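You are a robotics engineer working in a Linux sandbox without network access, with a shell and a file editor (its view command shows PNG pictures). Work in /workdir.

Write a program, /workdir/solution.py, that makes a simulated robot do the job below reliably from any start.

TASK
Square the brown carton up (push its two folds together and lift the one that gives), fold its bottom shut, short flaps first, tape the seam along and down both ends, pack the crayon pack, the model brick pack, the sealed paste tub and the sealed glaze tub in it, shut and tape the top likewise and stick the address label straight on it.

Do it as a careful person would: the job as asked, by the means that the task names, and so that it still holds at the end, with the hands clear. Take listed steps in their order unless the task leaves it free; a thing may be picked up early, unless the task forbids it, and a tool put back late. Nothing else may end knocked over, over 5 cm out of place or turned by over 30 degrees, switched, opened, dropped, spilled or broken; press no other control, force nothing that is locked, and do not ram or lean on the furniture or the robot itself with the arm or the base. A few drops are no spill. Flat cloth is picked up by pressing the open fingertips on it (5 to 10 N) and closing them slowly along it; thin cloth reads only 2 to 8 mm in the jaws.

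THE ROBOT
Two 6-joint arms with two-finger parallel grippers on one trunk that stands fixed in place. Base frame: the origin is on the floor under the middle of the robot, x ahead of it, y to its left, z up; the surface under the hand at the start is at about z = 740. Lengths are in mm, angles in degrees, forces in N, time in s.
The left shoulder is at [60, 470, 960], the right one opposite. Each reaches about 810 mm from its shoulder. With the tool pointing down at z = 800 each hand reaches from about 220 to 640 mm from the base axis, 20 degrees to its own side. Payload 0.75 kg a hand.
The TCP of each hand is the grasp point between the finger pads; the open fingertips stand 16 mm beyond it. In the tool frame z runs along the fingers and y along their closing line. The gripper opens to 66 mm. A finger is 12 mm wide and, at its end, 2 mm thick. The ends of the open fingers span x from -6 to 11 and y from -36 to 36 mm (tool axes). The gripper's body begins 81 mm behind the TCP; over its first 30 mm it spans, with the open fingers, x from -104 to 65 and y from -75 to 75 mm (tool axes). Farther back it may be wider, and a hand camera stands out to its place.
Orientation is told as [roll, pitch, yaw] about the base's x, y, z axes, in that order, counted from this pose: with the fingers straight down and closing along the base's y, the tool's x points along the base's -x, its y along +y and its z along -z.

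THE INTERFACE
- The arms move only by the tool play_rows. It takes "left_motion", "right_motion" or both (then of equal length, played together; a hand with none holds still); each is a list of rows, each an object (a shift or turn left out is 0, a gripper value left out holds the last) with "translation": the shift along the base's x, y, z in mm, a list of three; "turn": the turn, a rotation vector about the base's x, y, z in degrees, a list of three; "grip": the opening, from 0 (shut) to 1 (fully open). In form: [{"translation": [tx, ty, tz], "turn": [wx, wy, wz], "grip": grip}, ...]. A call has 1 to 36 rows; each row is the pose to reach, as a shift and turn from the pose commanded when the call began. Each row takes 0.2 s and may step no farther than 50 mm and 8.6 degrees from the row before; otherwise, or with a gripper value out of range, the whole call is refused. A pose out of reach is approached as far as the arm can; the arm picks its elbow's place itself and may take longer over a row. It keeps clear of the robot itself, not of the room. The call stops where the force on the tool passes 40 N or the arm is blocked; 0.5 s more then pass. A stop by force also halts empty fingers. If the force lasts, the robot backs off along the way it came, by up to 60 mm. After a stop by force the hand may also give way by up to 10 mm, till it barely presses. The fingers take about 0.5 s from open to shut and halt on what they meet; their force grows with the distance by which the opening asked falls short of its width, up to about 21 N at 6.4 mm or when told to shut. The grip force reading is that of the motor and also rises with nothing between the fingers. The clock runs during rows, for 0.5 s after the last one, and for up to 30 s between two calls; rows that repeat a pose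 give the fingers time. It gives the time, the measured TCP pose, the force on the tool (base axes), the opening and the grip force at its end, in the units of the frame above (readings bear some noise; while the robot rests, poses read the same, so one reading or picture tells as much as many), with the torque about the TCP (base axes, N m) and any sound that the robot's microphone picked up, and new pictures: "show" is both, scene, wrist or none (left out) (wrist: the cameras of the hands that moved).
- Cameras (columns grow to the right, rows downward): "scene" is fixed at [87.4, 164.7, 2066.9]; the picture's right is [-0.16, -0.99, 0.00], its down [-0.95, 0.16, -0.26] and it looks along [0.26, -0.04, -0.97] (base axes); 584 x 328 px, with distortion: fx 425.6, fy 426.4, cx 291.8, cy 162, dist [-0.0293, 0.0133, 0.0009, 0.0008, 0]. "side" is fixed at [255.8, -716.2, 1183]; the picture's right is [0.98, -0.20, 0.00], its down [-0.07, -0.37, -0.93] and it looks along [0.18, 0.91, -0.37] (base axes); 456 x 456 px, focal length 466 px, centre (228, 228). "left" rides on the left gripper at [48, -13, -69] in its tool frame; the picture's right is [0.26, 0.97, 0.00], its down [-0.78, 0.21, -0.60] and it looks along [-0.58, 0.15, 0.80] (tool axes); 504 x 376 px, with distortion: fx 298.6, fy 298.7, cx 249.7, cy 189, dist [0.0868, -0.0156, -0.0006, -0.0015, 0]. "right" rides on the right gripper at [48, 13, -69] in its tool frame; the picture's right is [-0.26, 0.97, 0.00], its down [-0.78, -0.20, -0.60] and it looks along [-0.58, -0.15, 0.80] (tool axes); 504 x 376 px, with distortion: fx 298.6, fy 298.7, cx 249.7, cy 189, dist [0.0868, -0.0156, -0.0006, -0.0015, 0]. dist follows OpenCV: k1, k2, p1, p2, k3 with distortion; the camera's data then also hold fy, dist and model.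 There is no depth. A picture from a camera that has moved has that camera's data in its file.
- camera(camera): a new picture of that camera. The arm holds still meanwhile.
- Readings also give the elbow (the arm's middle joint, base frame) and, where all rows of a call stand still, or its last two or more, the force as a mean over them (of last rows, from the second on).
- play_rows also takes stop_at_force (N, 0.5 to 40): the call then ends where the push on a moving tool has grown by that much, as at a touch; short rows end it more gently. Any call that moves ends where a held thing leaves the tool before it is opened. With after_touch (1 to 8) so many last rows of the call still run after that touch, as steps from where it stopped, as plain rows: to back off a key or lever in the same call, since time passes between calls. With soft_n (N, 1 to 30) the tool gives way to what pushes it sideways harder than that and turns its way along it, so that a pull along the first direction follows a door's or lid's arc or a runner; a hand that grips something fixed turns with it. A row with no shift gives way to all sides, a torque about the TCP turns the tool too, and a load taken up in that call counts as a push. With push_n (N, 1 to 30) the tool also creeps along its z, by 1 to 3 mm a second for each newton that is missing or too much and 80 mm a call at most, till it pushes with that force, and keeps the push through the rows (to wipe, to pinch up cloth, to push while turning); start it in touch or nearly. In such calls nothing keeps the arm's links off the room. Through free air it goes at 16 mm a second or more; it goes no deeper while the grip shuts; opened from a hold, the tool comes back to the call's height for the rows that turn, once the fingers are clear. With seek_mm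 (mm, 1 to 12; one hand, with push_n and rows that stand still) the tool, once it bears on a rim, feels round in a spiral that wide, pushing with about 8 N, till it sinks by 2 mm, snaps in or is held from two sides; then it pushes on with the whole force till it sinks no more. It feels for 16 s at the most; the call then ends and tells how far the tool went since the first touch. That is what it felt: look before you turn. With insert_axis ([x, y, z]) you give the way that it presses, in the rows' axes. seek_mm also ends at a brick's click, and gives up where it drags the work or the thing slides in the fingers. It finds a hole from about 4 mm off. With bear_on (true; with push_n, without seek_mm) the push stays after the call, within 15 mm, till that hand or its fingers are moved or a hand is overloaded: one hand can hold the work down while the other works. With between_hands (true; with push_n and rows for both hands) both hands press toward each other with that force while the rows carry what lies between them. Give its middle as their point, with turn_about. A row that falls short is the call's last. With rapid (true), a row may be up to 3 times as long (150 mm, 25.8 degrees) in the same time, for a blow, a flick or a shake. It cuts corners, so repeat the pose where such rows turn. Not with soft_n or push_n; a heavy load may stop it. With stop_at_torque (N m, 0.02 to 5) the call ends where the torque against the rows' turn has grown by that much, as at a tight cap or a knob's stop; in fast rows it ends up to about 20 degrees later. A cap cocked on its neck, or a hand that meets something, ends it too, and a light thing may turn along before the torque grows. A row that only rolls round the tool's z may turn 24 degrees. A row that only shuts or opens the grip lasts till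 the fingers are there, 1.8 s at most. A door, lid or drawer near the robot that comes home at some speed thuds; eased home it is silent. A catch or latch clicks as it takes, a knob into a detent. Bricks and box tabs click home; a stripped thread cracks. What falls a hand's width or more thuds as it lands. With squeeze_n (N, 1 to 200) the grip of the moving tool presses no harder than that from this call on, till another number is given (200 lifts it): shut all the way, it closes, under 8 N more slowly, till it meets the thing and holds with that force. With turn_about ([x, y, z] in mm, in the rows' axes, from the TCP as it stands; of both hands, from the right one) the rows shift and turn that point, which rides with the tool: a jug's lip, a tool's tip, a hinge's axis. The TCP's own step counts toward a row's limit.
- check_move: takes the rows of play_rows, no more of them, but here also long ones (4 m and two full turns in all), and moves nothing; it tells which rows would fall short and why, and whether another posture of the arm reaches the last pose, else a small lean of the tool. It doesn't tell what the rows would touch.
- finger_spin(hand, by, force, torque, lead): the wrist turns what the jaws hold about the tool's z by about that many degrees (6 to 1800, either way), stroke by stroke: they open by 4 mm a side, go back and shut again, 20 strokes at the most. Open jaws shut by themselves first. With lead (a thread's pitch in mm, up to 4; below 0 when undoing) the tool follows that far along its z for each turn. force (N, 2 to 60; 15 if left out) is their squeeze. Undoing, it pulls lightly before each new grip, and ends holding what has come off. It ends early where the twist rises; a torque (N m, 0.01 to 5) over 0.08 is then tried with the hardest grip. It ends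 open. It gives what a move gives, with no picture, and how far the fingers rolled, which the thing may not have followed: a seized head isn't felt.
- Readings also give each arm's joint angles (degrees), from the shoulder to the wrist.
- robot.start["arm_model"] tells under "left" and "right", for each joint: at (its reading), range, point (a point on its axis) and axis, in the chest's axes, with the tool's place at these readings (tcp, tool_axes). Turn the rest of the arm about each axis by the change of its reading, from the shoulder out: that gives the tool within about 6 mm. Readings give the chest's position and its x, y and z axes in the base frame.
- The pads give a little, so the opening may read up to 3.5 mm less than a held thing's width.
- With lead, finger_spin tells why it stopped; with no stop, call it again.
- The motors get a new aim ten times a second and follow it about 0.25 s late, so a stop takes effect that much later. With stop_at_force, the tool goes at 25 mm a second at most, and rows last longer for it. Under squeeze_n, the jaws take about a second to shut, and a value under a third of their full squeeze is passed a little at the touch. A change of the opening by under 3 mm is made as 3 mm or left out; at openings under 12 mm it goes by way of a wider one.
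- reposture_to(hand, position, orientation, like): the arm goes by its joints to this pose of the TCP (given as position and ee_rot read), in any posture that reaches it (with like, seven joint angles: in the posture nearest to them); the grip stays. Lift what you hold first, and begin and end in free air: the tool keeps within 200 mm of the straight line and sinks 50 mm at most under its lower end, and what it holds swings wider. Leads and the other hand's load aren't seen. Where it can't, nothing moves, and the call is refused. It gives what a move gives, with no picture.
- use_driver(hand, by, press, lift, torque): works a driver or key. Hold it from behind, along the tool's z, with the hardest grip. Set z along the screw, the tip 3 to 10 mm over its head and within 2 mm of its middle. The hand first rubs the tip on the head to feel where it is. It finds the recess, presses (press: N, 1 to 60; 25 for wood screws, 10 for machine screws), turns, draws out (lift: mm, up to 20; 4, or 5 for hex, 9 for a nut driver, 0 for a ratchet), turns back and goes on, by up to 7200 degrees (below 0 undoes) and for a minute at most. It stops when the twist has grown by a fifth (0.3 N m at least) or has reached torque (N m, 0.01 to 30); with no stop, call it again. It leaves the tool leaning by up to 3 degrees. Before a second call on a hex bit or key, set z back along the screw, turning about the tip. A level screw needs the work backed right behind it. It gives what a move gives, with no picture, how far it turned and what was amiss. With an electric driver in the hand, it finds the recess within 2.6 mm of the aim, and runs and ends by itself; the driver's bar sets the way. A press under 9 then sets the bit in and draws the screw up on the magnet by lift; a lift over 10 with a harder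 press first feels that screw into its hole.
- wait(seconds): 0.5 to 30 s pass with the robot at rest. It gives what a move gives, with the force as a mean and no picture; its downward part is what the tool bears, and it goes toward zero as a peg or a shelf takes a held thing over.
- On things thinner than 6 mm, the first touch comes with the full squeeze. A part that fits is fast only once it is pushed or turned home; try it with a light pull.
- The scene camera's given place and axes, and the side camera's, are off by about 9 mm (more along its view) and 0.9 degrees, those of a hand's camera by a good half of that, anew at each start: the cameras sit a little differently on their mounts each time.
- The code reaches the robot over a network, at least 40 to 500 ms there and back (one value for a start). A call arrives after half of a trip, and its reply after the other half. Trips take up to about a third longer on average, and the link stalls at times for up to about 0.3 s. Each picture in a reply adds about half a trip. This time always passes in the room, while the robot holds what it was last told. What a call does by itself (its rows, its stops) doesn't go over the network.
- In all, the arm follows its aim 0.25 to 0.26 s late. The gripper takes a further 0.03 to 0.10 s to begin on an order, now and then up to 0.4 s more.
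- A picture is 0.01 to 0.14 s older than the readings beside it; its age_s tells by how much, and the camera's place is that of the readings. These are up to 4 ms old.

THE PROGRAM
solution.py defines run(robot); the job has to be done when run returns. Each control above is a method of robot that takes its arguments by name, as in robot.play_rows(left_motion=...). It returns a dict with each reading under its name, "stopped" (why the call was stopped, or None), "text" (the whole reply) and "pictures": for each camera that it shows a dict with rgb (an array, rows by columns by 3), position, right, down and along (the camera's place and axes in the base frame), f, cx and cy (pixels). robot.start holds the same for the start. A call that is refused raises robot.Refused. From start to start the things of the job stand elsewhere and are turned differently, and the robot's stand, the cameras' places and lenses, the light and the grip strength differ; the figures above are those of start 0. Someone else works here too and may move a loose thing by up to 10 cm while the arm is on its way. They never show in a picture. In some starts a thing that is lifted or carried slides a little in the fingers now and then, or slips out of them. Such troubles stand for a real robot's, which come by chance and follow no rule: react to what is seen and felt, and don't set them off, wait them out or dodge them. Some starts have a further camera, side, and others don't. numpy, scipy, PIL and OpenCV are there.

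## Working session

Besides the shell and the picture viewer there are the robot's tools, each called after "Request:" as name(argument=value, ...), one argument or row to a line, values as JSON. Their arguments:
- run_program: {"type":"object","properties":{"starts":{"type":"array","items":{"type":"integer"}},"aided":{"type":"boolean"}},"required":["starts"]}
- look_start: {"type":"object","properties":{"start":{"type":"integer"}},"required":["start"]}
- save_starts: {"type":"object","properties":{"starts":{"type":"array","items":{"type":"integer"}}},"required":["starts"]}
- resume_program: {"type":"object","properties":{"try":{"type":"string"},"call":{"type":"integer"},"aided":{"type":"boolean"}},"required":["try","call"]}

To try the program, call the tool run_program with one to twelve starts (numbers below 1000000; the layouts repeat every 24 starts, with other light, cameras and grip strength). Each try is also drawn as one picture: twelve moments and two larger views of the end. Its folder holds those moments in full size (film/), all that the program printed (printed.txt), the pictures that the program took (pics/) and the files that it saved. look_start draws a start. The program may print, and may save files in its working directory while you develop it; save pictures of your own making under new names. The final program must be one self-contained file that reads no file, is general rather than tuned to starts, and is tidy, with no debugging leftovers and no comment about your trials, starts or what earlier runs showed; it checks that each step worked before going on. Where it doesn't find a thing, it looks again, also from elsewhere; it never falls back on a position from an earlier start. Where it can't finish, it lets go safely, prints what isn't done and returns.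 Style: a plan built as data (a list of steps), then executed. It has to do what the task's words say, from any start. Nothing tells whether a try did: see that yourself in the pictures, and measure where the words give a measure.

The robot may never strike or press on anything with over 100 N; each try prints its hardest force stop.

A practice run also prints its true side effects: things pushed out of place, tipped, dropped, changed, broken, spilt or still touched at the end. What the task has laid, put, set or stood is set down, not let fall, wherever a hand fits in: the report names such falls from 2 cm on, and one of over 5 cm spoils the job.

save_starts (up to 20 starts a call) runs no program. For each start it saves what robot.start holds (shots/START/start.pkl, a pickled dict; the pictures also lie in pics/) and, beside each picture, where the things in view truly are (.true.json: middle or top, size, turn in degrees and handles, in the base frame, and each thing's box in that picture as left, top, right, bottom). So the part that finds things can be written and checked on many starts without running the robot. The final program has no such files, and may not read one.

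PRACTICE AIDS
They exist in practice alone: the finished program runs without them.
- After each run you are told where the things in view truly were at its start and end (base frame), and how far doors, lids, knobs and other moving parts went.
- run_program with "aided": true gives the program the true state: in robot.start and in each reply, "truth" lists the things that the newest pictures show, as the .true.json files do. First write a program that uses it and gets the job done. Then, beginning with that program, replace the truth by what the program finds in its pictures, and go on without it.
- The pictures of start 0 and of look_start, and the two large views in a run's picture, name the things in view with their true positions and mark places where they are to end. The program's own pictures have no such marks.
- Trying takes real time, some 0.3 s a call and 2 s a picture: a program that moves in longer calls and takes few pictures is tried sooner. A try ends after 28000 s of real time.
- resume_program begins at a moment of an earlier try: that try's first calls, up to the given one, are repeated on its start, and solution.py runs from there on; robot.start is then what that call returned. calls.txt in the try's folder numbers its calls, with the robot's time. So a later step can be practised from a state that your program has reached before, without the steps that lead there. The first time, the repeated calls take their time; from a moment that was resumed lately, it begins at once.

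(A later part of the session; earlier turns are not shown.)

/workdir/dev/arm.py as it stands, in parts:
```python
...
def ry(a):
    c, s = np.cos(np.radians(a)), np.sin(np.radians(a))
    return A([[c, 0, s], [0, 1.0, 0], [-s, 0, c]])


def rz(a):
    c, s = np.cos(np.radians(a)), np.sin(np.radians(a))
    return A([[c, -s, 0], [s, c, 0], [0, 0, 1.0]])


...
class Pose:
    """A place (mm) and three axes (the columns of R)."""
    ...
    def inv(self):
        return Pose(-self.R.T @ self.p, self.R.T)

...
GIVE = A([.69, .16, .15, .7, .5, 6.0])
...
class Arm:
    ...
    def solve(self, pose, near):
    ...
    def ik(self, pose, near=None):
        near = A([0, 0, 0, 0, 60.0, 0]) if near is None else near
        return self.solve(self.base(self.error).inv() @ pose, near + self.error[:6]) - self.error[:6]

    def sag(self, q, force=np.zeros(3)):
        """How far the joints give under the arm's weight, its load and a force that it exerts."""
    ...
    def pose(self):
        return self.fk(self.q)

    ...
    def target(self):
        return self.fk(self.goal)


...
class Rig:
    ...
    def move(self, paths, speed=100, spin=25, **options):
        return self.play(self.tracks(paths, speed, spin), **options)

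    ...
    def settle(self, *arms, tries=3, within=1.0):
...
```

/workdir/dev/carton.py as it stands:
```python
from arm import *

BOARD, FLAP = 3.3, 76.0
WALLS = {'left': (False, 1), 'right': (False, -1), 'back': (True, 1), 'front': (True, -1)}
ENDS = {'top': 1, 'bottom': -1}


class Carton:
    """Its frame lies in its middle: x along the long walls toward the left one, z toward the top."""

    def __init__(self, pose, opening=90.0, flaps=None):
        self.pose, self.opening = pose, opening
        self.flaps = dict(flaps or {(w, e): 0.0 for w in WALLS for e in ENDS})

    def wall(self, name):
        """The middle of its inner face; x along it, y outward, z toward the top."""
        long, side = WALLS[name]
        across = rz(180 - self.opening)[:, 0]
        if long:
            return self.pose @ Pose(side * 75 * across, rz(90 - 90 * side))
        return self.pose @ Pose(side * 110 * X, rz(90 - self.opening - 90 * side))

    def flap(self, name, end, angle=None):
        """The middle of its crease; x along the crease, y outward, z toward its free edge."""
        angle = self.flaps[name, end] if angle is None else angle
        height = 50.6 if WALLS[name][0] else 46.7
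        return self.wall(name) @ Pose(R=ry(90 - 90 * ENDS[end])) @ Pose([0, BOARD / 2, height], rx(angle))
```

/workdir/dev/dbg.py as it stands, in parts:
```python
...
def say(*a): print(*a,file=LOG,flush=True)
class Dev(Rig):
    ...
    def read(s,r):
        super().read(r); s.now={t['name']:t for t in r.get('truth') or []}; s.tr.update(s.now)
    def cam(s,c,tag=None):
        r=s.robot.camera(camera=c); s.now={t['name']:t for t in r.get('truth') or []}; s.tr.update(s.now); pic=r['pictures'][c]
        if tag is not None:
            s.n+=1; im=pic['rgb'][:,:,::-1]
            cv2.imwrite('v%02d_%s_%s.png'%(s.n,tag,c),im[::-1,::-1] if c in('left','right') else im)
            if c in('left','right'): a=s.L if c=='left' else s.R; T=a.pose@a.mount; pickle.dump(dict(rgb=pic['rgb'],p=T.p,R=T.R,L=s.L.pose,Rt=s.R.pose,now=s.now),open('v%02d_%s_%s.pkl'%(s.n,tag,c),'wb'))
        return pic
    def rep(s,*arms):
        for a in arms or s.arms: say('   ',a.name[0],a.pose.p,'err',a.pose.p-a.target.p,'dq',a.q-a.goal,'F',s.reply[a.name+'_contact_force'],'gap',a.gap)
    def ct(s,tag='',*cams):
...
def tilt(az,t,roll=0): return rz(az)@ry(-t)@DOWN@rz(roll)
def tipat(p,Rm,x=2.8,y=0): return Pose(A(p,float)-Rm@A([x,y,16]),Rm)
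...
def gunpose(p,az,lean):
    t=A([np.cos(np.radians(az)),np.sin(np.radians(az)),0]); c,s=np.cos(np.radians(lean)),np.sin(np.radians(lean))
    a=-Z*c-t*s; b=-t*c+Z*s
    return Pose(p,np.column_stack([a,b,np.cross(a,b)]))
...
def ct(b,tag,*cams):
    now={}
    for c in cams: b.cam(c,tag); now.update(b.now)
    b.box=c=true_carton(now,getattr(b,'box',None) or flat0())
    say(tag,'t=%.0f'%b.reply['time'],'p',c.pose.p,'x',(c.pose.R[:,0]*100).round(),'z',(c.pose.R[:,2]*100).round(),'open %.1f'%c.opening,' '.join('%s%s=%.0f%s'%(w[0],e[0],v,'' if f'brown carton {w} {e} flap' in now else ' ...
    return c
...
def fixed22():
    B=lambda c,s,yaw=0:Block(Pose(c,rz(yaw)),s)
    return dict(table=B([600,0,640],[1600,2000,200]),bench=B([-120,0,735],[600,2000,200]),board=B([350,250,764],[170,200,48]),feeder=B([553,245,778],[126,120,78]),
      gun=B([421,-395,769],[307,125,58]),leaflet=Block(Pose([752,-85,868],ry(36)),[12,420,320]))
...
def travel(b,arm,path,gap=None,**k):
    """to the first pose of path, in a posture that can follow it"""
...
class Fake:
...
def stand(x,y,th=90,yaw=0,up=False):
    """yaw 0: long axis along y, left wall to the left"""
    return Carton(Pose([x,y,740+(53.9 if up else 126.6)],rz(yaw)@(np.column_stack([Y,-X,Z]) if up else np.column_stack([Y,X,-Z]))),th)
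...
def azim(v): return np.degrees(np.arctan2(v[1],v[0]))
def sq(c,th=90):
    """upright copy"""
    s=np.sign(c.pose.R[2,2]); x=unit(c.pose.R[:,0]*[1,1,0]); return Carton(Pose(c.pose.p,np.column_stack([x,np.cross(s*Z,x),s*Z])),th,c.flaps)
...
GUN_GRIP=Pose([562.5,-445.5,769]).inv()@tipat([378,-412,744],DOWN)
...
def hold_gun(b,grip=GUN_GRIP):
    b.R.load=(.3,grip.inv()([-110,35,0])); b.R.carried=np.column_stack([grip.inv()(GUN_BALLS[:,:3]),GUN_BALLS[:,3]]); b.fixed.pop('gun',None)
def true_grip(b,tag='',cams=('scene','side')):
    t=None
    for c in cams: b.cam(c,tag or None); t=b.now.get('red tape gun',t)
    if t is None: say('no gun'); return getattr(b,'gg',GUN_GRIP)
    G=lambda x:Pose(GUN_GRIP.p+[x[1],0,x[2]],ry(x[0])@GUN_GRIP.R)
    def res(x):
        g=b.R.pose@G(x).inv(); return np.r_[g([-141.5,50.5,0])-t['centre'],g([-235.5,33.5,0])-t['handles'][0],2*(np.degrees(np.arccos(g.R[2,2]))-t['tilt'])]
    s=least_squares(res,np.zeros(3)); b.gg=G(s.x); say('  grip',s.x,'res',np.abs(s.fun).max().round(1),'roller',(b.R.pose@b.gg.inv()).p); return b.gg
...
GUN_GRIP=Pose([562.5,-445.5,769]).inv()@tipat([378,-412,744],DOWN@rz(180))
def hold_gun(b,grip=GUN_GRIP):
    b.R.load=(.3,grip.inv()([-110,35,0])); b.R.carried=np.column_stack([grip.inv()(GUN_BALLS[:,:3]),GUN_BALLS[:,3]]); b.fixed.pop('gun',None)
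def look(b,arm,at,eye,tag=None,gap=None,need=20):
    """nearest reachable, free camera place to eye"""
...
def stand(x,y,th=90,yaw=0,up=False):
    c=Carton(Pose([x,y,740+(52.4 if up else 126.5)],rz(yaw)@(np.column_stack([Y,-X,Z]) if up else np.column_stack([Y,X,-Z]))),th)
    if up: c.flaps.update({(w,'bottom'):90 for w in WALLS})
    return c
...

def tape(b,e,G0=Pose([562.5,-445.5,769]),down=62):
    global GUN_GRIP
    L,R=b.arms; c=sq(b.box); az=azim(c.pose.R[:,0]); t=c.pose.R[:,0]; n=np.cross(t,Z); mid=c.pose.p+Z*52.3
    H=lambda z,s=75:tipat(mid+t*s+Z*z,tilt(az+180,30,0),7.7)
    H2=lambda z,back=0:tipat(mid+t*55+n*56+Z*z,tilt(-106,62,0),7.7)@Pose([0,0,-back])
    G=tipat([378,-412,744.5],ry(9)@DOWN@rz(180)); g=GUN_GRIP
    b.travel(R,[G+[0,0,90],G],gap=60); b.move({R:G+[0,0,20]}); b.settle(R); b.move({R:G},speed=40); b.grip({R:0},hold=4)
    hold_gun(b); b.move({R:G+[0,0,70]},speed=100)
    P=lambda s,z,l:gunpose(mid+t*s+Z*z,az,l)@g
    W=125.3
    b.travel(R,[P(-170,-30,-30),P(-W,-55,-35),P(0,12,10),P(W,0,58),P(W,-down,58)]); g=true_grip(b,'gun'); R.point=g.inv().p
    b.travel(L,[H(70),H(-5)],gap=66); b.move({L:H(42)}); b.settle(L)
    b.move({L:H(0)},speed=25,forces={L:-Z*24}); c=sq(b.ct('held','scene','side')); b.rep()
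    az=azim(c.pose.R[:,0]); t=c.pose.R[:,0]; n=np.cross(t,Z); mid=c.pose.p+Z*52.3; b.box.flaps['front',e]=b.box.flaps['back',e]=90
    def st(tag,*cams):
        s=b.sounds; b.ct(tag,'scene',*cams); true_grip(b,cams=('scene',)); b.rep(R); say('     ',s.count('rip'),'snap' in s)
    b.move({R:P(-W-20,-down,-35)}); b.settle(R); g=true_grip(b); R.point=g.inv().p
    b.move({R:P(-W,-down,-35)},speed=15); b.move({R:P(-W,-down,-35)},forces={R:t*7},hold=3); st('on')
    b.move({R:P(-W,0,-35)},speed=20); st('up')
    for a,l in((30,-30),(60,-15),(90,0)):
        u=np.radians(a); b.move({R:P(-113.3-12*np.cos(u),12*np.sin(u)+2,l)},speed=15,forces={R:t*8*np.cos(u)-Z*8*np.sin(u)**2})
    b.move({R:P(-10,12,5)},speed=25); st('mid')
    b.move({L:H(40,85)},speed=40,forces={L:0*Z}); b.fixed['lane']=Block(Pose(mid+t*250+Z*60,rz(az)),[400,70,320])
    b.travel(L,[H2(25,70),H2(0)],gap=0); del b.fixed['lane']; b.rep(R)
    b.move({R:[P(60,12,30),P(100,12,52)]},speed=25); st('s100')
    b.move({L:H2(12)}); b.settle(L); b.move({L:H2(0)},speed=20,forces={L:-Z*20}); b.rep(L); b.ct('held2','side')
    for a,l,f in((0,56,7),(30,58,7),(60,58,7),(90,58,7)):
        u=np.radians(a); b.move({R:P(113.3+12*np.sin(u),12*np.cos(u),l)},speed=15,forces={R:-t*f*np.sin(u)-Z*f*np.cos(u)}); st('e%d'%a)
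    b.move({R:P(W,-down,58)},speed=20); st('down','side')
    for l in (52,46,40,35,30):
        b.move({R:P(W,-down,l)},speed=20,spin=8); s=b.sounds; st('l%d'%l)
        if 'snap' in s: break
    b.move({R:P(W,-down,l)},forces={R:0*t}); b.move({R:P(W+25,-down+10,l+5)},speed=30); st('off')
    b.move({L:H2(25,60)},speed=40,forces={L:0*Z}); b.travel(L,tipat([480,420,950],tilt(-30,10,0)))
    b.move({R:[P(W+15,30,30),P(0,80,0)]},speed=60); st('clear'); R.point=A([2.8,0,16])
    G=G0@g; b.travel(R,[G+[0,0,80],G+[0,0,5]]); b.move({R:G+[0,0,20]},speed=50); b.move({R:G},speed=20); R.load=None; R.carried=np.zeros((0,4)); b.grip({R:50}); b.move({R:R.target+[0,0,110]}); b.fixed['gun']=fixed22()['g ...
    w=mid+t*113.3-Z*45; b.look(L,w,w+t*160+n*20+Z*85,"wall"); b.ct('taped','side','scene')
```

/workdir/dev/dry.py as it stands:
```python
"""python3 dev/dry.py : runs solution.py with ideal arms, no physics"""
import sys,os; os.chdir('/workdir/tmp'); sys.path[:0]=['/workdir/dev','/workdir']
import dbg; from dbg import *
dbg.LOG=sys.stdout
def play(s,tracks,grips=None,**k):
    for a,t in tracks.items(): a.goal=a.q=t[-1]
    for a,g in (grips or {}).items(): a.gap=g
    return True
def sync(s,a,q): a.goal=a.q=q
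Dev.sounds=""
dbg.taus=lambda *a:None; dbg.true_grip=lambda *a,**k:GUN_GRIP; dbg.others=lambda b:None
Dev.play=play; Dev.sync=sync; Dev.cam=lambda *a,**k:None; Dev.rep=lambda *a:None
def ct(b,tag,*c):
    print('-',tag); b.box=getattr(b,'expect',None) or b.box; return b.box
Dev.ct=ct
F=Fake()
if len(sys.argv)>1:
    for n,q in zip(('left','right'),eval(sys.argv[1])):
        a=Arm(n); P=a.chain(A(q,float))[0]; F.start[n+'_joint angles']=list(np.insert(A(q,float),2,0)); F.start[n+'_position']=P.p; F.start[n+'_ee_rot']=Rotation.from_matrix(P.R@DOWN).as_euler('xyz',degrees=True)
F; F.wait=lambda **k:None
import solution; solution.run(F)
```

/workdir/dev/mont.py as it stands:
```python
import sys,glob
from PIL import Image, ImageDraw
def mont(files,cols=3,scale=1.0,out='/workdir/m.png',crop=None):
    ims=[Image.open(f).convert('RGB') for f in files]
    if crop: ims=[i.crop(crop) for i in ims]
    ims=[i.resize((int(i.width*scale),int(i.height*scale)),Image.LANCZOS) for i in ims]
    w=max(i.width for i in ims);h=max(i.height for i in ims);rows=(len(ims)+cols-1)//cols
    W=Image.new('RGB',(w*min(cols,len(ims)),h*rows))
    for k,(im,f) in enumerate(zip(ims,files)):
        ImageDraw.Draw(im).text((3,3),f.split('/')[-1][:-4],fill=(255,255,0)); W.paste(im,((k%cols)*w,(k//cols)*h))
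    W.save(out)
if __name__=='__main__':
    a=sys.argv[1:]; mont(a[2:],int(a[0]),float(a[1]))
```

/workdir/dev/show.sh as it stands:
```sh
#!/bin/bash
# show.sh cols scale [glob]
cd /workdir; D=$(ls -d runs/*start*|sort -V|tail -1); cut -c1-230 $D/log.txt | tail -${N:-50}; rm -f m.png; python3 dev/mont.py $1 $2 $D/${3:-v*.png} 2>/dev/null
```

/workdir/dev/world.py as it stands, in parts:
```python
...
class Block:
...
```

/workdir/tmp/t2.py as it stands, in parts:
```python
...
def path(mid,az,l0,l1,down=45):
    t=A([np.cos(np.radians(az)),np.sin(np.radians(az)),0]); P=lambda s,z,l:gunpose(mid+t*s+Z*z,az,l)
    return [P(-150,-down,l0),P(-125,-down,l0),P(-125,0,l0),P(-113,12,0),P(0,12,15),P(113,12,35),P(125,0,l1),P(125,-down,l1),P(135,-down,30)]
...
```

```bash
cd /workdir; N=170 dev/show.sh 5 0.5 'v*[dl2n]_[sl][ie][df]*.png' | grep -v "off \[\|travel" | sed 's/ z \[.*open/ o/; s/ lb=[0-9?]*//; s/ rb=[0-9?]*//; s/ bb=[0-9?]*//; s/ fb=[0-9?]* rms.*//; s/ dq \[[^]]*\]//; s/gap.*//' ; tail -1 runs/059_start22/calls.txt
```

```text
start t=1143 p [ 417.3 -136.1  792.6] x [-48.  88.  -0.] o 92.3 lt=84 rt=94 bt=-24 ft=-26
carried t=1178 p [ 413.4 -124.7  792.7] x [-44.  90.   0.] o 92.3 lt=84 rt=94 bt=-17 ft=-26
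!! STOP stopped in row 4 (right hand): the held thing left the tool; the commanded pose is now the measured one
!! STOP stopped in row 2 (left hand): the held thing left the tool; the commanded pose is now the measured one
overfolded t=1226 p [ 412.8 -124.9  792.7] x [-46.  89.   0.] o 92.3 lt=89 rt=94 bt=-18 ft=-26
shut t=1266 p [ 417.6 -127.   792.8] x [-41.  91.  -0.] o 92.3 lt=91 rt=94 bt=81 ft=90
long t=1277 p [ 416.5 -126.6  792.6] x [-42.  91.  -0.] o 92.4 lt=89 rt=94 bt=34 ft=43
  grip [5.2 4.1 1.2] res 0.7 roller [ 472.4 -289.6  816.2]
held t=1323 p [ 395.5 -127.5  792.8] x [-56.  83.   0.] o 92.4 lt=91 rt=94 bt=33 ft=90
    l [375.6 -56.2 860.9] err [-9.   1.1 -1.8] F [-6.4, 8.5, 29.4] 
    r [ 546.5 -388.   957.9] err [-0.6  0.7 -2.4] F [1.0, 0.8, -4.6] 
  grip [5.3 3.9 0.9] res 1.5 roller [ 477.7 -249.2  782.2]
on t=1334 p [ 395.6 -127.8  792.5] x [-56.  83.   0.] o 92.4 lt=91 rt=94 bt=33 ft=90
  grip [5.1 3.8 0.7] res 2.1 roller [ 466.5 -228.4  788.4]
    r [ 547.4 -336.   917.9] err [-0.1  0.   3.7] F [5.3, -3.5, -8.1] 
      1 False
up t=1338 p [ 395.7 -127.8  792.5] x [-56.  83.  -0.] o 92.4 lt=91 rt=94 bt=33 ft=90
  grip [5.6 3.6 0.8] res 2.6 roller [ 461.7 -228.6  846.8]
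    r [ 545.3 -333.3  977.2] err [-2.2  2.7  1.1] F [3.6, -4.2, -6.9] 
      0 False
mid t=1357 p [ 395.7 -128.3  792.4] x [-56.  83.  -0.] o 92.4 lt=91 rt=94 bt=32 ft=90
  grip [ 4.5  2.4 -0.4] res 2.2 roller [ 406.5 -141.7  856.6]
    r [ 418.4 -149.2 1044.1] err [ 0.8 -3.6  1.4] F [-0.6, -0.9, 1.7] 
      0 True
    r [ 417.6 -148.2 1044. ] err [-0.  -2.7  1.3] F [0.4, -0.8, 0.8] 
s100 t=1379 p [ 387.5 -116.2  792.4] x [-61.  79.  -0.] o 92.4 lt=91 rt=94 bt=20 ft=90
  grip [ 5.   1.2 -0.6] res 1.0 roller [339.1 -46.8 853.4]
    r [ 280.8   57.7 1000.3] err [ 4.8 -4.5  3.9] F [-0.7, -1.1, 1.6] 
      0 False
    l [413.9 -40.1 859.1] err [ 0.2  0.3 -0.2] F [-2.5, 2.4, 15.5] 
held2 t=1388 p [ 387.5 -116.2  792.5] x [-61.  79.  -0.] o 92.4 lt=91 rt=94 bt=20 ft=90
e0 t=1390 p [ 387.5 -116.2  792.5] x [-61.  79.  -0.] o 92.4 lt=91 rt=94 bt=20 ft=90
  grip [ 4.8  1.4 -0.9] res 0.9 roller [332.4 -36.1 853.1]
    r [268.5  76.6 990.9] err [ 5.2 -4.3  3.5] F [0.9, -4.7, -0.9] 
      0 False
e30 t=1393 p [ 387.5 -116.2  792.5] x [-61.  79.  -0.] o 92.4 lt=91 rt=94 bt=20 ft=90
  grip [ 5.   1.2 -0.7] res 0.9 roller [335.5 -39.2 853.1]
    r [268.8  82.4 982. ] err [11.4 -7.1  0.9] F [-0.2, 4.1, -1.0] 
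      0 False
e60 t=1395 p [ 387.5 -116.2  792.5] x [-61.  79.  -0.] o 92.4 lt=91 rt=94 bt=20 ft=90
  grip [ 4.7  1.  -1.4] res 1.8 roller [343.7 -45.3 852.9]
    r [276.3  82.  976.3] err [ 21.4 -11.2  -0.4] F [-0.1, 0.3, -3.9] 
      0 False
e90 t=1396 p [ 387.5 -116.2  792.5] x [-61.  79.  -0.] o 92.4 lt=91 rt=94 bt=20 ft=90
  grip [ 4.   1.2 -0.6] res 1.9 roller [351.8 -48.2 855. ]
    r [278.6  82.5 970.8] err [ 24.7 -12.    0.1] F [-0.2, 3.6, -6.2] 
      0 False
down t=1401 p [ 387.5 -116.2  792.5] x [-61.  79.  -0.] o 92.4 lt=91 rt=93 bt=20 ft=90
  grip [ 5.3  3.4 -0.5] res 8.0 roller [355.7 -56.1 828.5]
    r [275.3  86.  920.1] err [21.3 -8.6 11.4] F [0.1, 2.1, 2.4] 
      0 False
l52 t=1404 p [ 387.5 -116.2  792.5] x [-61.  79.  -0.] o 92.4 lt=91 rt=93 bt=20 ft=90
  grip [ 5.5  3.6 -0.2] res 8.4 roller [356.8 -56.9 829.3]
    r [281.2  75.5 937.4] err [19.4 -7.6 15. ] F [-0.6, -0.8, 3.9] 
      0 False
l46 t=1406 p [ 387.5 -116.2  792.5] x [-61.  79.  -0.] o 92.4 lt=91 rt=93 bt=20 ft=90
  grip [ 5.6  3.7 -0.4] res 8.6 roller [359.4 -60.6 828.6]
    r [288.9  62.3 950.5] err [18.5 -8.2 15.9] F [-0.3, -0.2, 3.6] 
      0 False
l40 t=1408 p [ 387.5 -116.2  792.5] x [-61.  79.  -0.] o 92.4 lt=91 rt=93 bt=20 ft=90
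  grip [ 5.1  3.6 -0.3] res 8.8 roller [362.8 -62.1 829.4]
    r [295.4  49.6 963.3] err [15.8 -7.3 18.2] F [-0.4, -0.3, 8.4] 
      0 False
l35 t=1410 p [ 387.5 -116.2  792.4] x [-61.  79.  -0.] o 92.4 lt=91 rt=93 bt=20 ft=90
  grip [ 4.4  4.4 -0.4] res 8.5 roller [366.1 -62.5 830.7]
    r [301.5  37.8 973.5] err [13.7 -7.1 21. ] F [-2.0, -2.3, 8.2] 
      0 False
l30 t=1413 p [ 387.5 -116.2  792.4] x [-61.  79.  -0.] o 92.4 lt=91 rt=93 bt=20 ft=90
  grip [ 4.6  4.5 -0.7] res 9.2 roller [367.3 -65.7 831.6]
    r [306.7  27.1 981.1] err [10.4 -5.4 22.4] F [-5.0, -0.3, 8.6] 
      0 False
!! STOP stopped in row 3 (right hand): the arm was blocked; the commanded pose is now the measured one
off t=1418 p [ 387.5 -116.2  792.5] x [-61.  79.  -0.] o 92.4 lt=91 rt=93 bt=20 ft=90
  grip [ 4.5  0.9 -0.2] res 13.4 roller [335.1 -24.3 815.9]
    r [276.2  66.3 971.7] err [2.5 0.7 9.2] F [0.0, -2.1, 4.4] 
      0 False
clear t=1434 p [ 432.9 -187.4  792.3] x [-50.  87.  -0.] o 92.4 lt=89 rt=93 bt=20 ft=40
  grip [ 2.7 -5.   0.7] res 0.6 roller [ 401.7 -123.5  911.8]
    r [ 422.7 -150.7 1104.1] err [ 1.6 -0.1 -4.4] F [2.1, 1.6, -4.5] 
      0 False
  look cost 0
taped t=1460 p [ 432.9 -187.5  792.3] x [-50.  87.  -0.] o 92.4 lt=89 rt=93 bt=20 ft=40
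899 1460.2 s camera
```

```bash
cd /workdir; grep -h heard runs/050_start22/log.txt | cut -c1-200; python3 dev/mont.py 4 0.6 runs/059_start22/v*held_side.png runs/059_start22/v*held2_side.png runs/059_start22/v*taped_side.png runs/059_start22/v*wall_left.png; awk '$2>1255 && $2<1272' runs/059_start22/calls.txt
```

```text
      heard: rip, rip, rip, ripheard: rip, rip
      heard: snap
771 1255.7 s play_rows
772 1257.3 s play_rows
773 1259.0 s play_rows
774 1260.6 s play_rows
775 1262.2 s play_rows
776 1263.6 s play_rows
777 1265.0 s play_rows
778 1266.2 s play_rows
779 1266.2 s camera
780 1270.9 s wait
```

View /workdir/m.png

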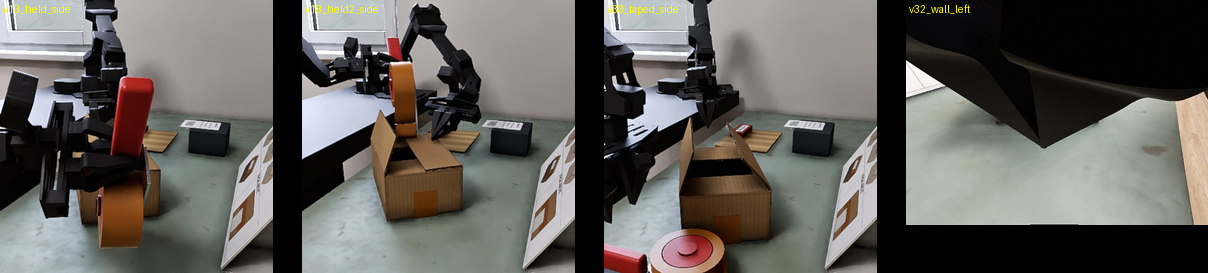

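```bash
cd /workdir
python3 - <<'EOF'
s=open('dev/dbg.py').read()
i=s.index("def tape(b,e"); body=s[i:]
body=body.replace("""    b.travel(L,[H(70),H(-5)],gap=66); b.move({L:H(42)}); b.settle(L)
    b.move({L:H(0)},speed=25,forces={L:-Z*24}); c=sq(b.ct('held','scene','side')); b.rep()
""","""    c=sq(b.ct('held','scene','side')); b.rep()
""").replace("b.move({R:P(-W,-down,-35)},speed=15); b.move({R:P(-W,-down,-35)},forces={R:t*7},hold=3); st('on')","""b.move({R:P(-W,-down,-35)},speed=15); st('touch')
    for f in(4,7,10): b.move({R:P(-W,-down,-35)},forces={R:t*f},hold=2); st('on%d'%f)
    b.move({R:P(-W,-30,-35)},speed=20); st('up')""").replace("""t*8*np.cos(u)-Z*8*np.sin(u)**2})
""","""t*8*np.cos(u)-Z*8*np.sin(u)**2}); say(b.sounds)
""").replace("b.look(L,w,w+t*160+n*20+Z*85,\"wall\")","b.look(L,w,w+t*160+n*20+Z*85,\"wall\",gap=66)")
s=s[:i]+body+'''
def handover(b,e):
    L,R=b.arms; c=sq(b.box); az=azim(c.pose.R[:,0]); t=c.pose.R[:,0]; n=np.cross(t,Z); near='front' if c.pose.R[0,1]>0 else 'back'
    def H(ang,up=0):
        Rm=tilt(az+180,25,0); return tipat(c.flap(near,e,ang)([0,1.65,42])+t*72+Z*up,Rm,7.7,-np.sign(Rm[:,1]@n)*34.5)
    b.move({L:[tipat(c.flap(near,e,k)([0,6,58])-t*5,L.target.R) for k in(65,40,20)]},speed=50,forces={L:0*Z}); b.move({L:L.target+[0,0,35]+t*50-n*10})
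    b.box.flaps[near,e]=35; b.ct('let','scene'); b.travel(L,[H(25,25),H(90)],gap=66); b.move({L:H(25,4)}); b.settle(L)
    b.move({L:[H(k) for k in(45,60,75,90)]},speed=30,forces={L:-Z*12}); b.move({L:H(90)},forces={L:-Z*24},hold=1); b.ct('hand','scene','side'); b.rep()
    b.move({R:R.target+[0,0,40]-t*40},forces={R:0*Z}); b.box.flaps[near,e]=90; b.ct('over','scene','side')
'''
open('dev/dbg.py','w').write(s)
EOF
cat > solution.py <<'EOF'
import sys; sys.path.insert(0,'/workdir/dev')
from dbg import *
def run(robot):
    b=Dev(robot); b.box=stand(417,-127,90,24,True); b.fixed=fixed22(); L,R=b.arms; b.fixed['board']=Block(Pose([350,250,744]),[170,200,8]); b.box.flaps.update({('back','top'):90,('front','top'):90,('left','top'):90,('right','top'):90})
    c=sq(b.box); az=azim(c.pose.R[:,0])
    for a,w,z in((R,'front',az),(L,'back',az+180)):
        a.force=-Z*9; b.sync(a,a.ik(tipat(c.flap(w,'top',90)([0,1.65,51]),tilt(z,38,0)),a.q))
    b.ct('start','scene','side'); handover(b,'top'); tape(b,'top')
EOF
python3 dev/dry.py "[[60,53,50,2,42,-9],[28,35,86,46,64,-104]]" | grep -v "off \[" | grep -v '^- \|False$' | grep . | tail -22
```

```text
Traceback (most recent call last):
  File "/workdir/dev/dry.py", line 21, in <module>
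    import solution; solution.run(F)
                     ~~~~~~~~~~~~^^^
  File "/workdir/solution.py", line 8, in run
    b.ct('start','scene','side'); handover(b,'top'); tape(b,'top')
                                  ~~~~~~~~^^^^^^^^^
  File "/workdir/dev/dbg.py", line 420, in handover
    b.move({L:[tipat(c.flap(near,e,k)([0,6,58])-t*5,L.target.R) for k in(65,40,20)]},speed=50,forces={L:0*Z}); b.move({L:L.target+[0,0,35]+t*50-n*10})
                                                                                                                         ~~~~~~~~~~~~~~~~~~~~~~^~~~~
TypeError: unsupported operand type(s) for -: 'Pose' and 'float'
```

```bash
cd /workdir; sed -i 's|L.target+\[0,0,35\]+t\*50-n\*10|L.target+(Z*35+t*50-n*10)|; s|R.target+\[0,0,40\]-t\*40|R.target+(Z*40-t*40)|' dev/dbg.py; python3 dev/dry.py "[[60,53,50,2,42,-9],[28,35,86,46,64,-104]]" | grep -v "off \[" | grep -v '^- \|False$' | grep . | tail -22
```

```text
  travel l 2 [60. 43. 54.  1. 62. -9.] [ 57.  47.  59.   2.  54. -13.] clear 21 ('back', 'top')
  travel r 2 [   8.   12.  118.    5.   58. -169.] [   8.   25.  120.    6.   43. -170.] clear 36 gun
  travel r 2 [ -2.  19. 132. -25. -65.  46.] [  81.   52.   76.   72.  -66. -102.] clear 43 right
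  travel l 1 [  32.   49.   61.   64.   71. -102.] [  38.   59.   53.   66.   65. -101.] clear 21 lane
  travel l 1 [  6.  10.  95.   2.  69. -27.] [  6.  10.  95.   2.  69. -27.] clear 146 bench
  travel r 2 [   9.    8.  126.    4.   46. -168.] [   9.   20.  128.    4.   31. -168.] clear 77 table
  look cost 0
  travel l 1 [ 50.  24. 102.  16.  35. -53.] [ 50.  24. 102.  16.  35. -53.] clear 75 left
```

Request:
resume_program(
  try="059_start22",
  call=780,
  aided=true,
)

```text
start 22: the program ran to its end; ended at 1470 s after 137 calls; force stops 0; side effects: none; picture: runs/060_start22/film.png
truly, at the start (base frame, mm): crayon pack middle [305.0, 290.0, 758.0], turned -90.0 degrees; brown carton inside top [350.0, -10.0, 818.0], turned -90.0 degrees; model brick pack middle [395.0, 200.0, 765.0], turned -90.0 degrees; sealed paste tub middle [395.0, 310.0, 768.0], turned -90.0 degrees; sealed glaze tub middle [305.0, 182.0, 767.0], turned -90.0 degrees; address label middle [529.0, 245.0, 815.0], turned -90.0 degrees; label feeder middle [555.0, 245.0, 777.0], turned -90.0 degrees; brown carton left bottom flap middle [310.0, 25.0, 748.0], turned to 0.0 degrees (shut 90.0, open 0.0); brown carton front bottom flap middle [306.0, -10.0, 742.0], turned to 0.0 degrees (shut 90.0, open 0.0); brown carton left wall middle [395.0, 25.0, 748.0], turned to 2.0 degrees (shut 90.0, open 0.0); order parts board middle [350.0, 250.0, 744.0], turned -90.0 degrees; brown carton back wall middle [395.0, -160.0, 751.0], turned to 178.0 degrees (shut 90.0, open 0.0); brown carton back bottom flap middle [306.0, -160.0, 751.0], turned to 0.0 degrees (shut 90.0, open 0.0); brown carton left top flap middle [480.0, 25.0, 748.0], turned to 0.0 degrees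 (shut 90.0, open 0.0); brown carton front top flap middle [484.0, -10.0, 742.0], turned to 0.0 degrees (shut 90.0, open 0.0); brown carton right bottom flap middle [310.0, -195.0, 744.0], turned to -0.0 degrees (shut 90.0, open 0.0)
truly, at the end (base frame, mm): brown carton middle [486.0, -96.0, 792.0], turned -67.0 degrees; crayon pack middle [305.0, 288.0, 758.0], turned -91.0 degrees; address label middle [529.0, 245.0, 815.0], turned -90.0 degrees; brown carton left wall middle [371.0, -21.0, 792.0], turned to 92.4 degrees (shut 90.0, open 0.0); red tape gun middle [430.0, -395.0, 769.0], turned 0.0 degrees; brown carton left top flap middle [384.0, -57.0, 839.0], turned to 90.7 degrees (shut 90.0, open 0.0); brown carton left bottom flap middle [384.0, -57.0, 745.0], turned to 89.7 degrees (shut 90.0, open 0.0); order parts board middle [350.0, 250.0, 744.0], turned -90.0 degrees; brown carton back top flap middle [378.0, -136.0, 843.0], turned to 90.2 degrees (shut 90.0, open 0.0); brown carton front top flap middle [451.0, -111.0, 843.0], turned to 90.4 degrees (shut 90.0, open 0.0); brown carton right wall middle [458.0, -227.0, 792.0], turned to 92.4 degrees (shut 90.0, open 0.0); brown carton back wall middle [343.0, -151.0, 792.0], turned to 87.6 degrees (shut 90.0, open 0.0); brown carton right top flap middle [445.0, -191.0, 837.0], turned to 93.5 degrees (shut 90.0, open 0.0); brown carton back bottom flap middle [378.0, -136.0, 742.0], turned to 90.0 degrees (shut 90.0, open 0.0); brown carton front bottom flap middle [451.0, -111.0, 742.0], turned to 90.0 degrees (shut 90.0, open 0.0); brown carton right bottom flap middle [445.0, -191.0, 745.0], turned to 89.7 degrees (shut 90.0, open 0.0)
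truly, parts that move: brown carton left bottom flap turns from 90 (shut) to 0 (open) degrees: 0 at the start, 0 to 89.7 on the way, 89.7 at the end; brown carton front bottom flap turns from 90 (shut) to 0 (open) degrees: 0 at the start, 0 to 90 on the way, 90 at the end; brown carton left wall turns from 90 (shut) to 0 (open) degrees: 2 at the start, 2 to 92.4 on the way, 92.4 at the end; brown carton back wall turns from 90 (shut) to 0 (open) degrees: 178 at the start, 87.6 to 178 on the way, 87.6 at the end; brown carton back bottom flap turns from 90 (shut) to 0 (open) degrees: 0 at the start, 0 to 90 on the way, 90 at the end; brown carton left top flap turns from 90 (shut) to 0 (open) degrees: 0 at the start, 0 to 154.2 on the way, 90.7 at the end; brown carton front top flap turns from 90 (shut) to 0 (open) degrees: 0 at the start, -25.8 to 90.4 on the way, 90.4 at the end; brown carton right bottom flap turns from 90 (shut) to 0 (open) degrees: -0 at the start, -0 to 89.7 on the way, 89.7 at the end
```

```bash
cd /workdir; cat > dev/short.sh <<'EOF'
#!/bin/bash
N=${N:-200} /workdir/dev/show.sh "$@" | grep -v "off \[\|travel" | sed 's/ z \[.*open/ o/; s/ dq \[[^]]*\]//; s/gap.*//; s/ rms.*//; s/ [lrbf]'${E:-b}'=[-0-9?]*//g; s/  */ /g' | awk '/^ /{printf "%s", $0; next}{printf "\n%s", $0}'; echo; tail -1 $(ls -d /workdir/runs/*start*|sort -V|tail -1)/calls.txt
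EOF
chmod +x dev/short.sh; dev/short.sh 5 0.5 'v*[dl2n]_[sl][ie][df]*.png' | sed 's/grip \[[^]]*\] res//'
```

```text
start t=1273 p [ 419.1 -129.7 792.6] x [-40. 92. 0.] o 92.4 lt=91 rt=94 bt=82 ft=90
let t=1278 p [ 416.5 -127.4 792.6] x [-40. 92. -0.] o 92.4 lt=91 rt=94 bt=34 ft=90
hand t=1294 p [ 415.6 -126.6 792.4] x [-40. 92. 0.] o 92.3 lt=91 rt=94 bt=90 ft=90 l [384.3 -66.4 861.3] err [-5.9 -2.4 -1.3] F [-4.4, 3.1, 18.1]  r [ 457.6 -136.9 861.6] err [ 14.1 -13.3 2.6] F [5.1, -1.9, 6.8] 
over t=1296 p [ 415.6 -126.6 792.3] x [-40. 92. -0.] o 92.3 lt=91 rt=94 bt=90 ft=90  1.3 roller [ 475.7 -289.1 819. ]
held t=1330 p [ 416.1 -126.9 792.3] x [-40. 92. -0.] o 92.4 lt=91 rt=94 bt=90 ft=90 l [384.6 -66.5 861.2] err [-5.6 -2.5 -1.4] F [-3.0, 1.2, 18.7]  r [ 539.7 -392.8 960. ] err [-0.6 -1.3 -0.1] F [-1.3, 0.2, -0.9]   0.8 roller [ 473.7 -261.1 781.4]
touch t=1338 p [ 416. -126.9 792.3] x [-40. 92. -0.] o 92.4 lt=91 rt=94 bt=90 ft=90  0.9 roller [ 466.3 -244.5 780.6] r [ 524.9 -363.2 912. ] err [ 1. -2. -1.5] F [-0.3, 0.0, -8.8]  0 False
on4 t=1340 p [ 416. -126.9 792.3] x [-40. 92. -0.] o 92.4 lt=91 rt=94 bt=90 ft=90  1.4 roller [ 464.8 -241.9 781.2] r [ 524.4 -361.5 911.5] err [ 0.5 -0.3 -2. ] F [3.3, -1.3, -6.8]  0 False
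on7 t=1342 p [ 416. -126.9 792.3] x [-40. 92. -0.] o 92.4 lt=91 rt=94 bt=90 ft=90  1.8 roller [ 464.1 -241. 782.9] r [ 524.4 -361.3 911.8] err [ 0.5 -0.1 -1.7] F [0.7, -4.6, -4.4]  1 False
on10 t=1344 p [ 416. -126.9 792.3] x [-40. 92. -0.] o 92.4 lt=91 rt=94 bt=90 ft=90  3.0 roller [ 462.3 -237.8 786.3] r [ 524.1 -359.8 912.9] err [ 0.2 1.4 -0.6] F [4.4, -5.9, -5.4]  1 False
up t=1347 p [ 416. -126.9 792.3] x [-40. 92. -0.] o 92.4 lt=91 rt=94 bt=90 ft=90  4.5 roller [ 456.5 -233.5 814.3] r [ 522.7 -352.4 942.2] err [-1.3 8.9 -3.3] F [4.9, -4.4, -7.0]  2 True
up t=1350 p [ 416. -126.9 792.3] x [-40. 92. -0.] o 92.4 lt=91 rt=94 bt=90 ft=90  5.1 roller [ 456. -233.7 843.4] r [ 522. -351.9 971.7] err [-1.9 9.3 -3.9] F [3.7, -4.0, -5.9]  2 False



mid t=1368 p [ 416. -126.9 792.3] x [-40. 92. -0.] o 92.4 lt=91 rt=94 bt=90 ft=90  7.0 roller [ 427.9 -145.7 855.7] r [ 437.7 -151.8 1043.8] err [ 4.9 -2.2 1.7] F [0.3, 0.9, 3.0]  2 False r [ 437.3 -151.5 1044.2] err [ 4.6 -1.9 2.1] F [0.8, -0.2, 3.4] 
s100 t=1390 p [ 414.7 -123.8 792.4] x [-39. 92. -0.] o 92.4 lt=91 rt=94 bt=90 ft=90  6.1 roller [375.8 -31. 840.5] r [337.2 78.3 990.3] err [ 3.8 -2.8 -5.5] F [-0.8, -3.9, -2.9]  3 False l [450.3 -43.8 859.2] err [1.7 0.3 0.2] F [0.8, -1.8, 13.4] 
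held2 t=1398 p [ 414.7 -123.6 792.4] x [-39. 92. -0.] o 92.4 lt=91 rt=94 bt=90 ft=90
e0 t=1401 p [ 414.7 -123.6 792.4] x [-39. 92. -0.] o 92.4 lt=91 rt=94 bt=90 ft=90  5.9 roller [370.1 -18.4 839.8] r [329. 100.4 981.3] err [ 4.6 -1.6 -5.5] F [-1.1, 0.7, -2.4]  0 False
e30 t=1403 p [ 414.7 -123.6 792.4] x [-39. 92. -0.] o 92.4 lt=91 rt=94 bt=90 ft=90  4.1 roller [378. -26. 846.2] r [331.9 106.2 975.3] err [11.6 -5.4 -5.3] F [-0.9, -7.3, -2.1]  0 False
e60 t=1405 p [ 414.7 -123.6 792.4] x [-39. 92. -0.] o 92.4 lt=91 rt=94 bt=90 ft=90  2.4 roller [387.8 -35.7 850.3] r [340.3 104.7 971.9] err [ 21.8 -11. -4.2] F [-1.8, -2.6, -1.5]  0 False
e90 t=1407 p [ 414.7 -123.6 792.4] x [-39. 92. -0.] o 92.4 lt=91 rt=94 bt=90 ft=90  2.0 roller [392.6 -38. 853. ] r [340.8 106.1 968.2] err [ 22.9 -11. -2. ] F [0.7, 3.6, -4.9]  0 False
down t=1412 p [ 414.7 -123.6 792.4] x [-39. 92. -0.] o 92.4 lt=91 rt=94 bt=90 ft=90  10.2 roller [400.5 -47.9 824.1] r [339.5 109.2 916. ] err [21.6 -7.9 7.9] F [0.1, 0.5, 2.6]  1 True
l52 t=1414 p [ 414.7 -123.7 792.4] x [-39. 92. 0.] o 92.4 lt=91 rt=94 bt=90 ft=90  9.6 roller [398.8 -52.1 825.4] r [345. 95.9 935.1] err [21.6 -8.5 13.3] F [0.4, 1.5, 4.2]  0 False
l46 t=1416 p [ 414.7 -123.7 792.4] x [-39. 92. 0.] o 92.4 lt=91 rt=94 bt=90 ft=90  10.3 roller [402.2 -53.1 825.8] r [348.6 83.1 948.5] err [19.2 -7.2 14.5] F [-0.6, -2.3, 5.9]  0 False
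l40 t=1419 p [ 414.7 -123.7 792.4] x [-39. 92. 0.] o 92.4 lt=91 rt=94 bt=90 ft=90  11.0 roller [402.8 -56.9 824.9] r [354.1 67.6 961.9] err [18.2 -7.7 17.3] F [-0.4, 1.6, 5.9]  0 False
l35 t=1421 p [ 414.7 -123.7 792.4] x [-39. 92. 0.] o 92.4 lt=91 rt=94 bt=90 ft=90  11.9 roller [404.6 -59.9 823.9] r [359.7 54.9 970.5] err [18.1 -7.1 18.5] F [-0.7, -2.9, 7.9]  0 False
l30 t=1423 p [ 414.7 -123.7 792.4] x [-39. 92. 0.] o 92.4 lt=91 rt=94 bt=90 ft=90  11.7 roller [405.1 -62.5 824. ] r [363.6 41.8 979. ] err [16. -6.4 20.9] F [-1.1, 2.5, 8.3]  0 False
off t=1427 p [ 414.7 -123.7 792.4] x [-39. 92. 0.] o 92.4 lt=91 rt=94 bt=90 ft=90  17.6 roller [381.9 -4. 807.7] r [339.4 85. 972.4] err [ 7.7 0.1 10.5] F [1.9, -0.4, 1.9]  0 False
clear t=1443 p [ 414.6 -123.8 792.4] x [-39. 92. 0.] o 92.4 lt=91 rt=94 bt=90 ft=90  0.8 roller [ 420.9 -124.2 914.2] r [ 438.4 -153.9 1105.2] err [ 3.3 1.3 -2.7] F [1.9, 4.5, -6.6]  1 True look cost 0
taped t=1469 p [ 414.6 -123.8 792.4] x [-39. 92. 0.] o 92.4 lt=91 rt=94 bt=90 ft=90
917 1469.5 s camera
```

```bash
cd /workdir; D=runs/060_start22; ls $D | grep "v.*taped\|wall"; python3 - <<'EOF'
import cv2,glob,numpy as np
D='runs/060_start22/'
a=cv2.imread(glob.glob(D+'v*taped_side.png')[0])[230:440,110:340]; a=cv2.resize(a,None,fx=2.2,fy=2.2,interpolation=cv2.INTER_CUBIC)
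b=cv2.imread(glob.glob(D+'v*wall_left.png')[0]); b=cv2.resize(b,None,fx=a.shape[0]/b.shape[0],fy=a.shape[0]/b.shape[0])
cv2.imwrite('m.png',np.hstack([a,b[:a.shape[0]]]))
EOF
```

```text
v34_wall_left.pkl
v34_wall_left.png
v35_taped_side.png
v36_taped_scene.png
```

View /workdir/m.png

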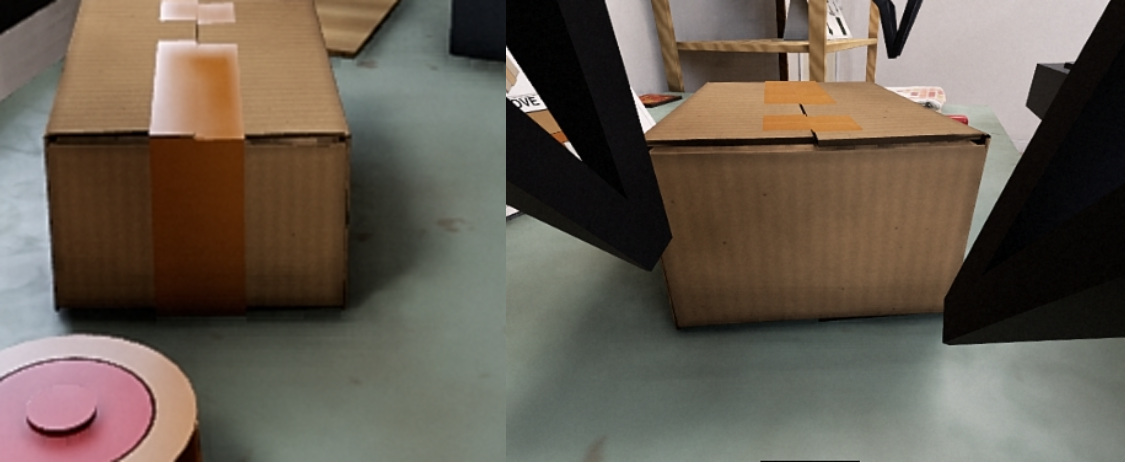

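```bash
cd /workdir
awk '$2>1329 && $2<1336' runs/060_start22/calls.txt | tr '\n' ';'
cat >> dev/dbg.py <<'EOF'
def true_grip2(b):
    t=None
    for c in('side','scene'):
        b.cam(c); t=b.now.get('red tape gun')
        if t: break
    if t is None: return b.gg,b.gx
    piv=Pose([-184.5,33.5,0])
    G=lambda x:piv@Pose(R=rz(x[3]))@piv.inv()@Pose(GUN_GRIP.p+[x[1],0,x[2]],ry(x[0])@GUN_GRIP.R)
    def res(x):
        g=b.R.pose@G(x).inv(); return np.r_[g([-141.5,50.5,0])-t['centre'],g([-235.5,33.5,0])-t['handles'][0],2*(np.degrees(np.arccos(g.R[2,2]))-t['tilt'])]
    s=least_squares(res,np.zeros(4)); b.gg=G(s.x); b.gx=s.x; return b.gg,s.x
def tau6(b):
    R=b.R; return (R.solve(R.aim,R.q)[5]-R.q[5]+R.sag(R.q)[5])/GIVE[5]
EOF
cat > solution.py <<'EOF'
import sys; sys.path.insert(0,'/workdir/dev')
from dbg import *
def run(robot):
    b=Dev(robot); b.box=stand(416,-127,90,24,True); b.fixed=fixed22(); L,R=b.arms; b.fixed['board']=Block(Pose([350,250,744]),[170,200,8]); b.box.flaps.update({('back','top'):90,('front','top'):90,('left','top'):90,('right','top'):90})
    hold_gun(b); b.sync(R,R.q); c=sq(b.ct('start','scene','side')); az=azim(c.pose.R[:,0]); t=c.pose.R[:,0]; n=np.cross(t,Z); mid=c.pose.p+Z*52.3
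    g=true_grip(b); R.point=g.inv().p; P=lambda s,z,l:gunpose(mid+t*s+Z*z,az,l)@g; W=125.3; b.gx=np.zeros(4)
    def st(tag):
        s=b.sounds; gg,x=true_grip2(b) if hasattr(robot,'camera') else (g,0); p=(R.pose@g.inv()).p-mid; k=(R.pose@gg.inv()).p-mid
        say(tag,'s %.0f n %.0f z %.0f | %.0f %.0f'%(p@t,p@n,p[2],k@t,k[2]),'pry %.0f gap %.1f tau %.2f'%(b.gx[3],R.gap,tau6(b)),s.replace('heard: ',' '))
    b.move({R:[P(-170,-30,-45),P(-W-12,-56,-48)]}); b.settle(R); g=true_grip(b); R.point=g.inv().p; st('near')
    b.move({R:P(-W,-56,-48)},speed=15); st('touch')
    for f in(2,4,5,6,7):
        b.move({R:P(-W,-56,-48)},forces={R:t*f},hold=2); st('on%d'%f)
        if 'rip' in b.sounds: break
    for z,l in((-46,-50),(-36,-54),(-26,-58),(-16,-62),(-6,-66),(2,-68)): b.move({R:P(-W,z,l)},speed=20); st('z%d'%z)
    for a,l,F in((30,-62,t*f),(60,-45,t*f*.7),(90,-25,t*3-Z*5)):
        u=np.radians(a); b.move({R:P(-113.3-12*np.cos(u),12*np.sin(u),l)},speed=15,forces={R:F}); st('e%d'%a)
    for s,l in((-100,-15),(-80,-10),(-60,-5),(-40,0),(-20,0)): b.move({R:P(s,12,l)},speed=25,forces={R:t*2-Z*12}); st('s%d'%s)
    b.cam('left','top'); b.cam('side','top')
EOF
python3 dev/dry.py "[[57,47,59,2,54,-13],[-2,19,132,-25,-65,46]]" | tail -2
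```

```text
815 1329.4 s play_rows;816 1330.2 s reposture_to;817 1330.3 s camera;818 1330.5 s camera;819 1330.6 s camera;820 1330.7 s camera;821 1332.4 s play_rows;822 1333.8 s play_rows;823 1335.2 s play_rows;824 1335.3 s camera;825 1335.4 s camera;s-40 s -40 n -0 z 12 | -40 12 pry 0 gap 66.0 tau 10.06 
s-20 s -20 n -0 z 12 | -20 12 pry 0 gap 66.0 tau 10.62 
```

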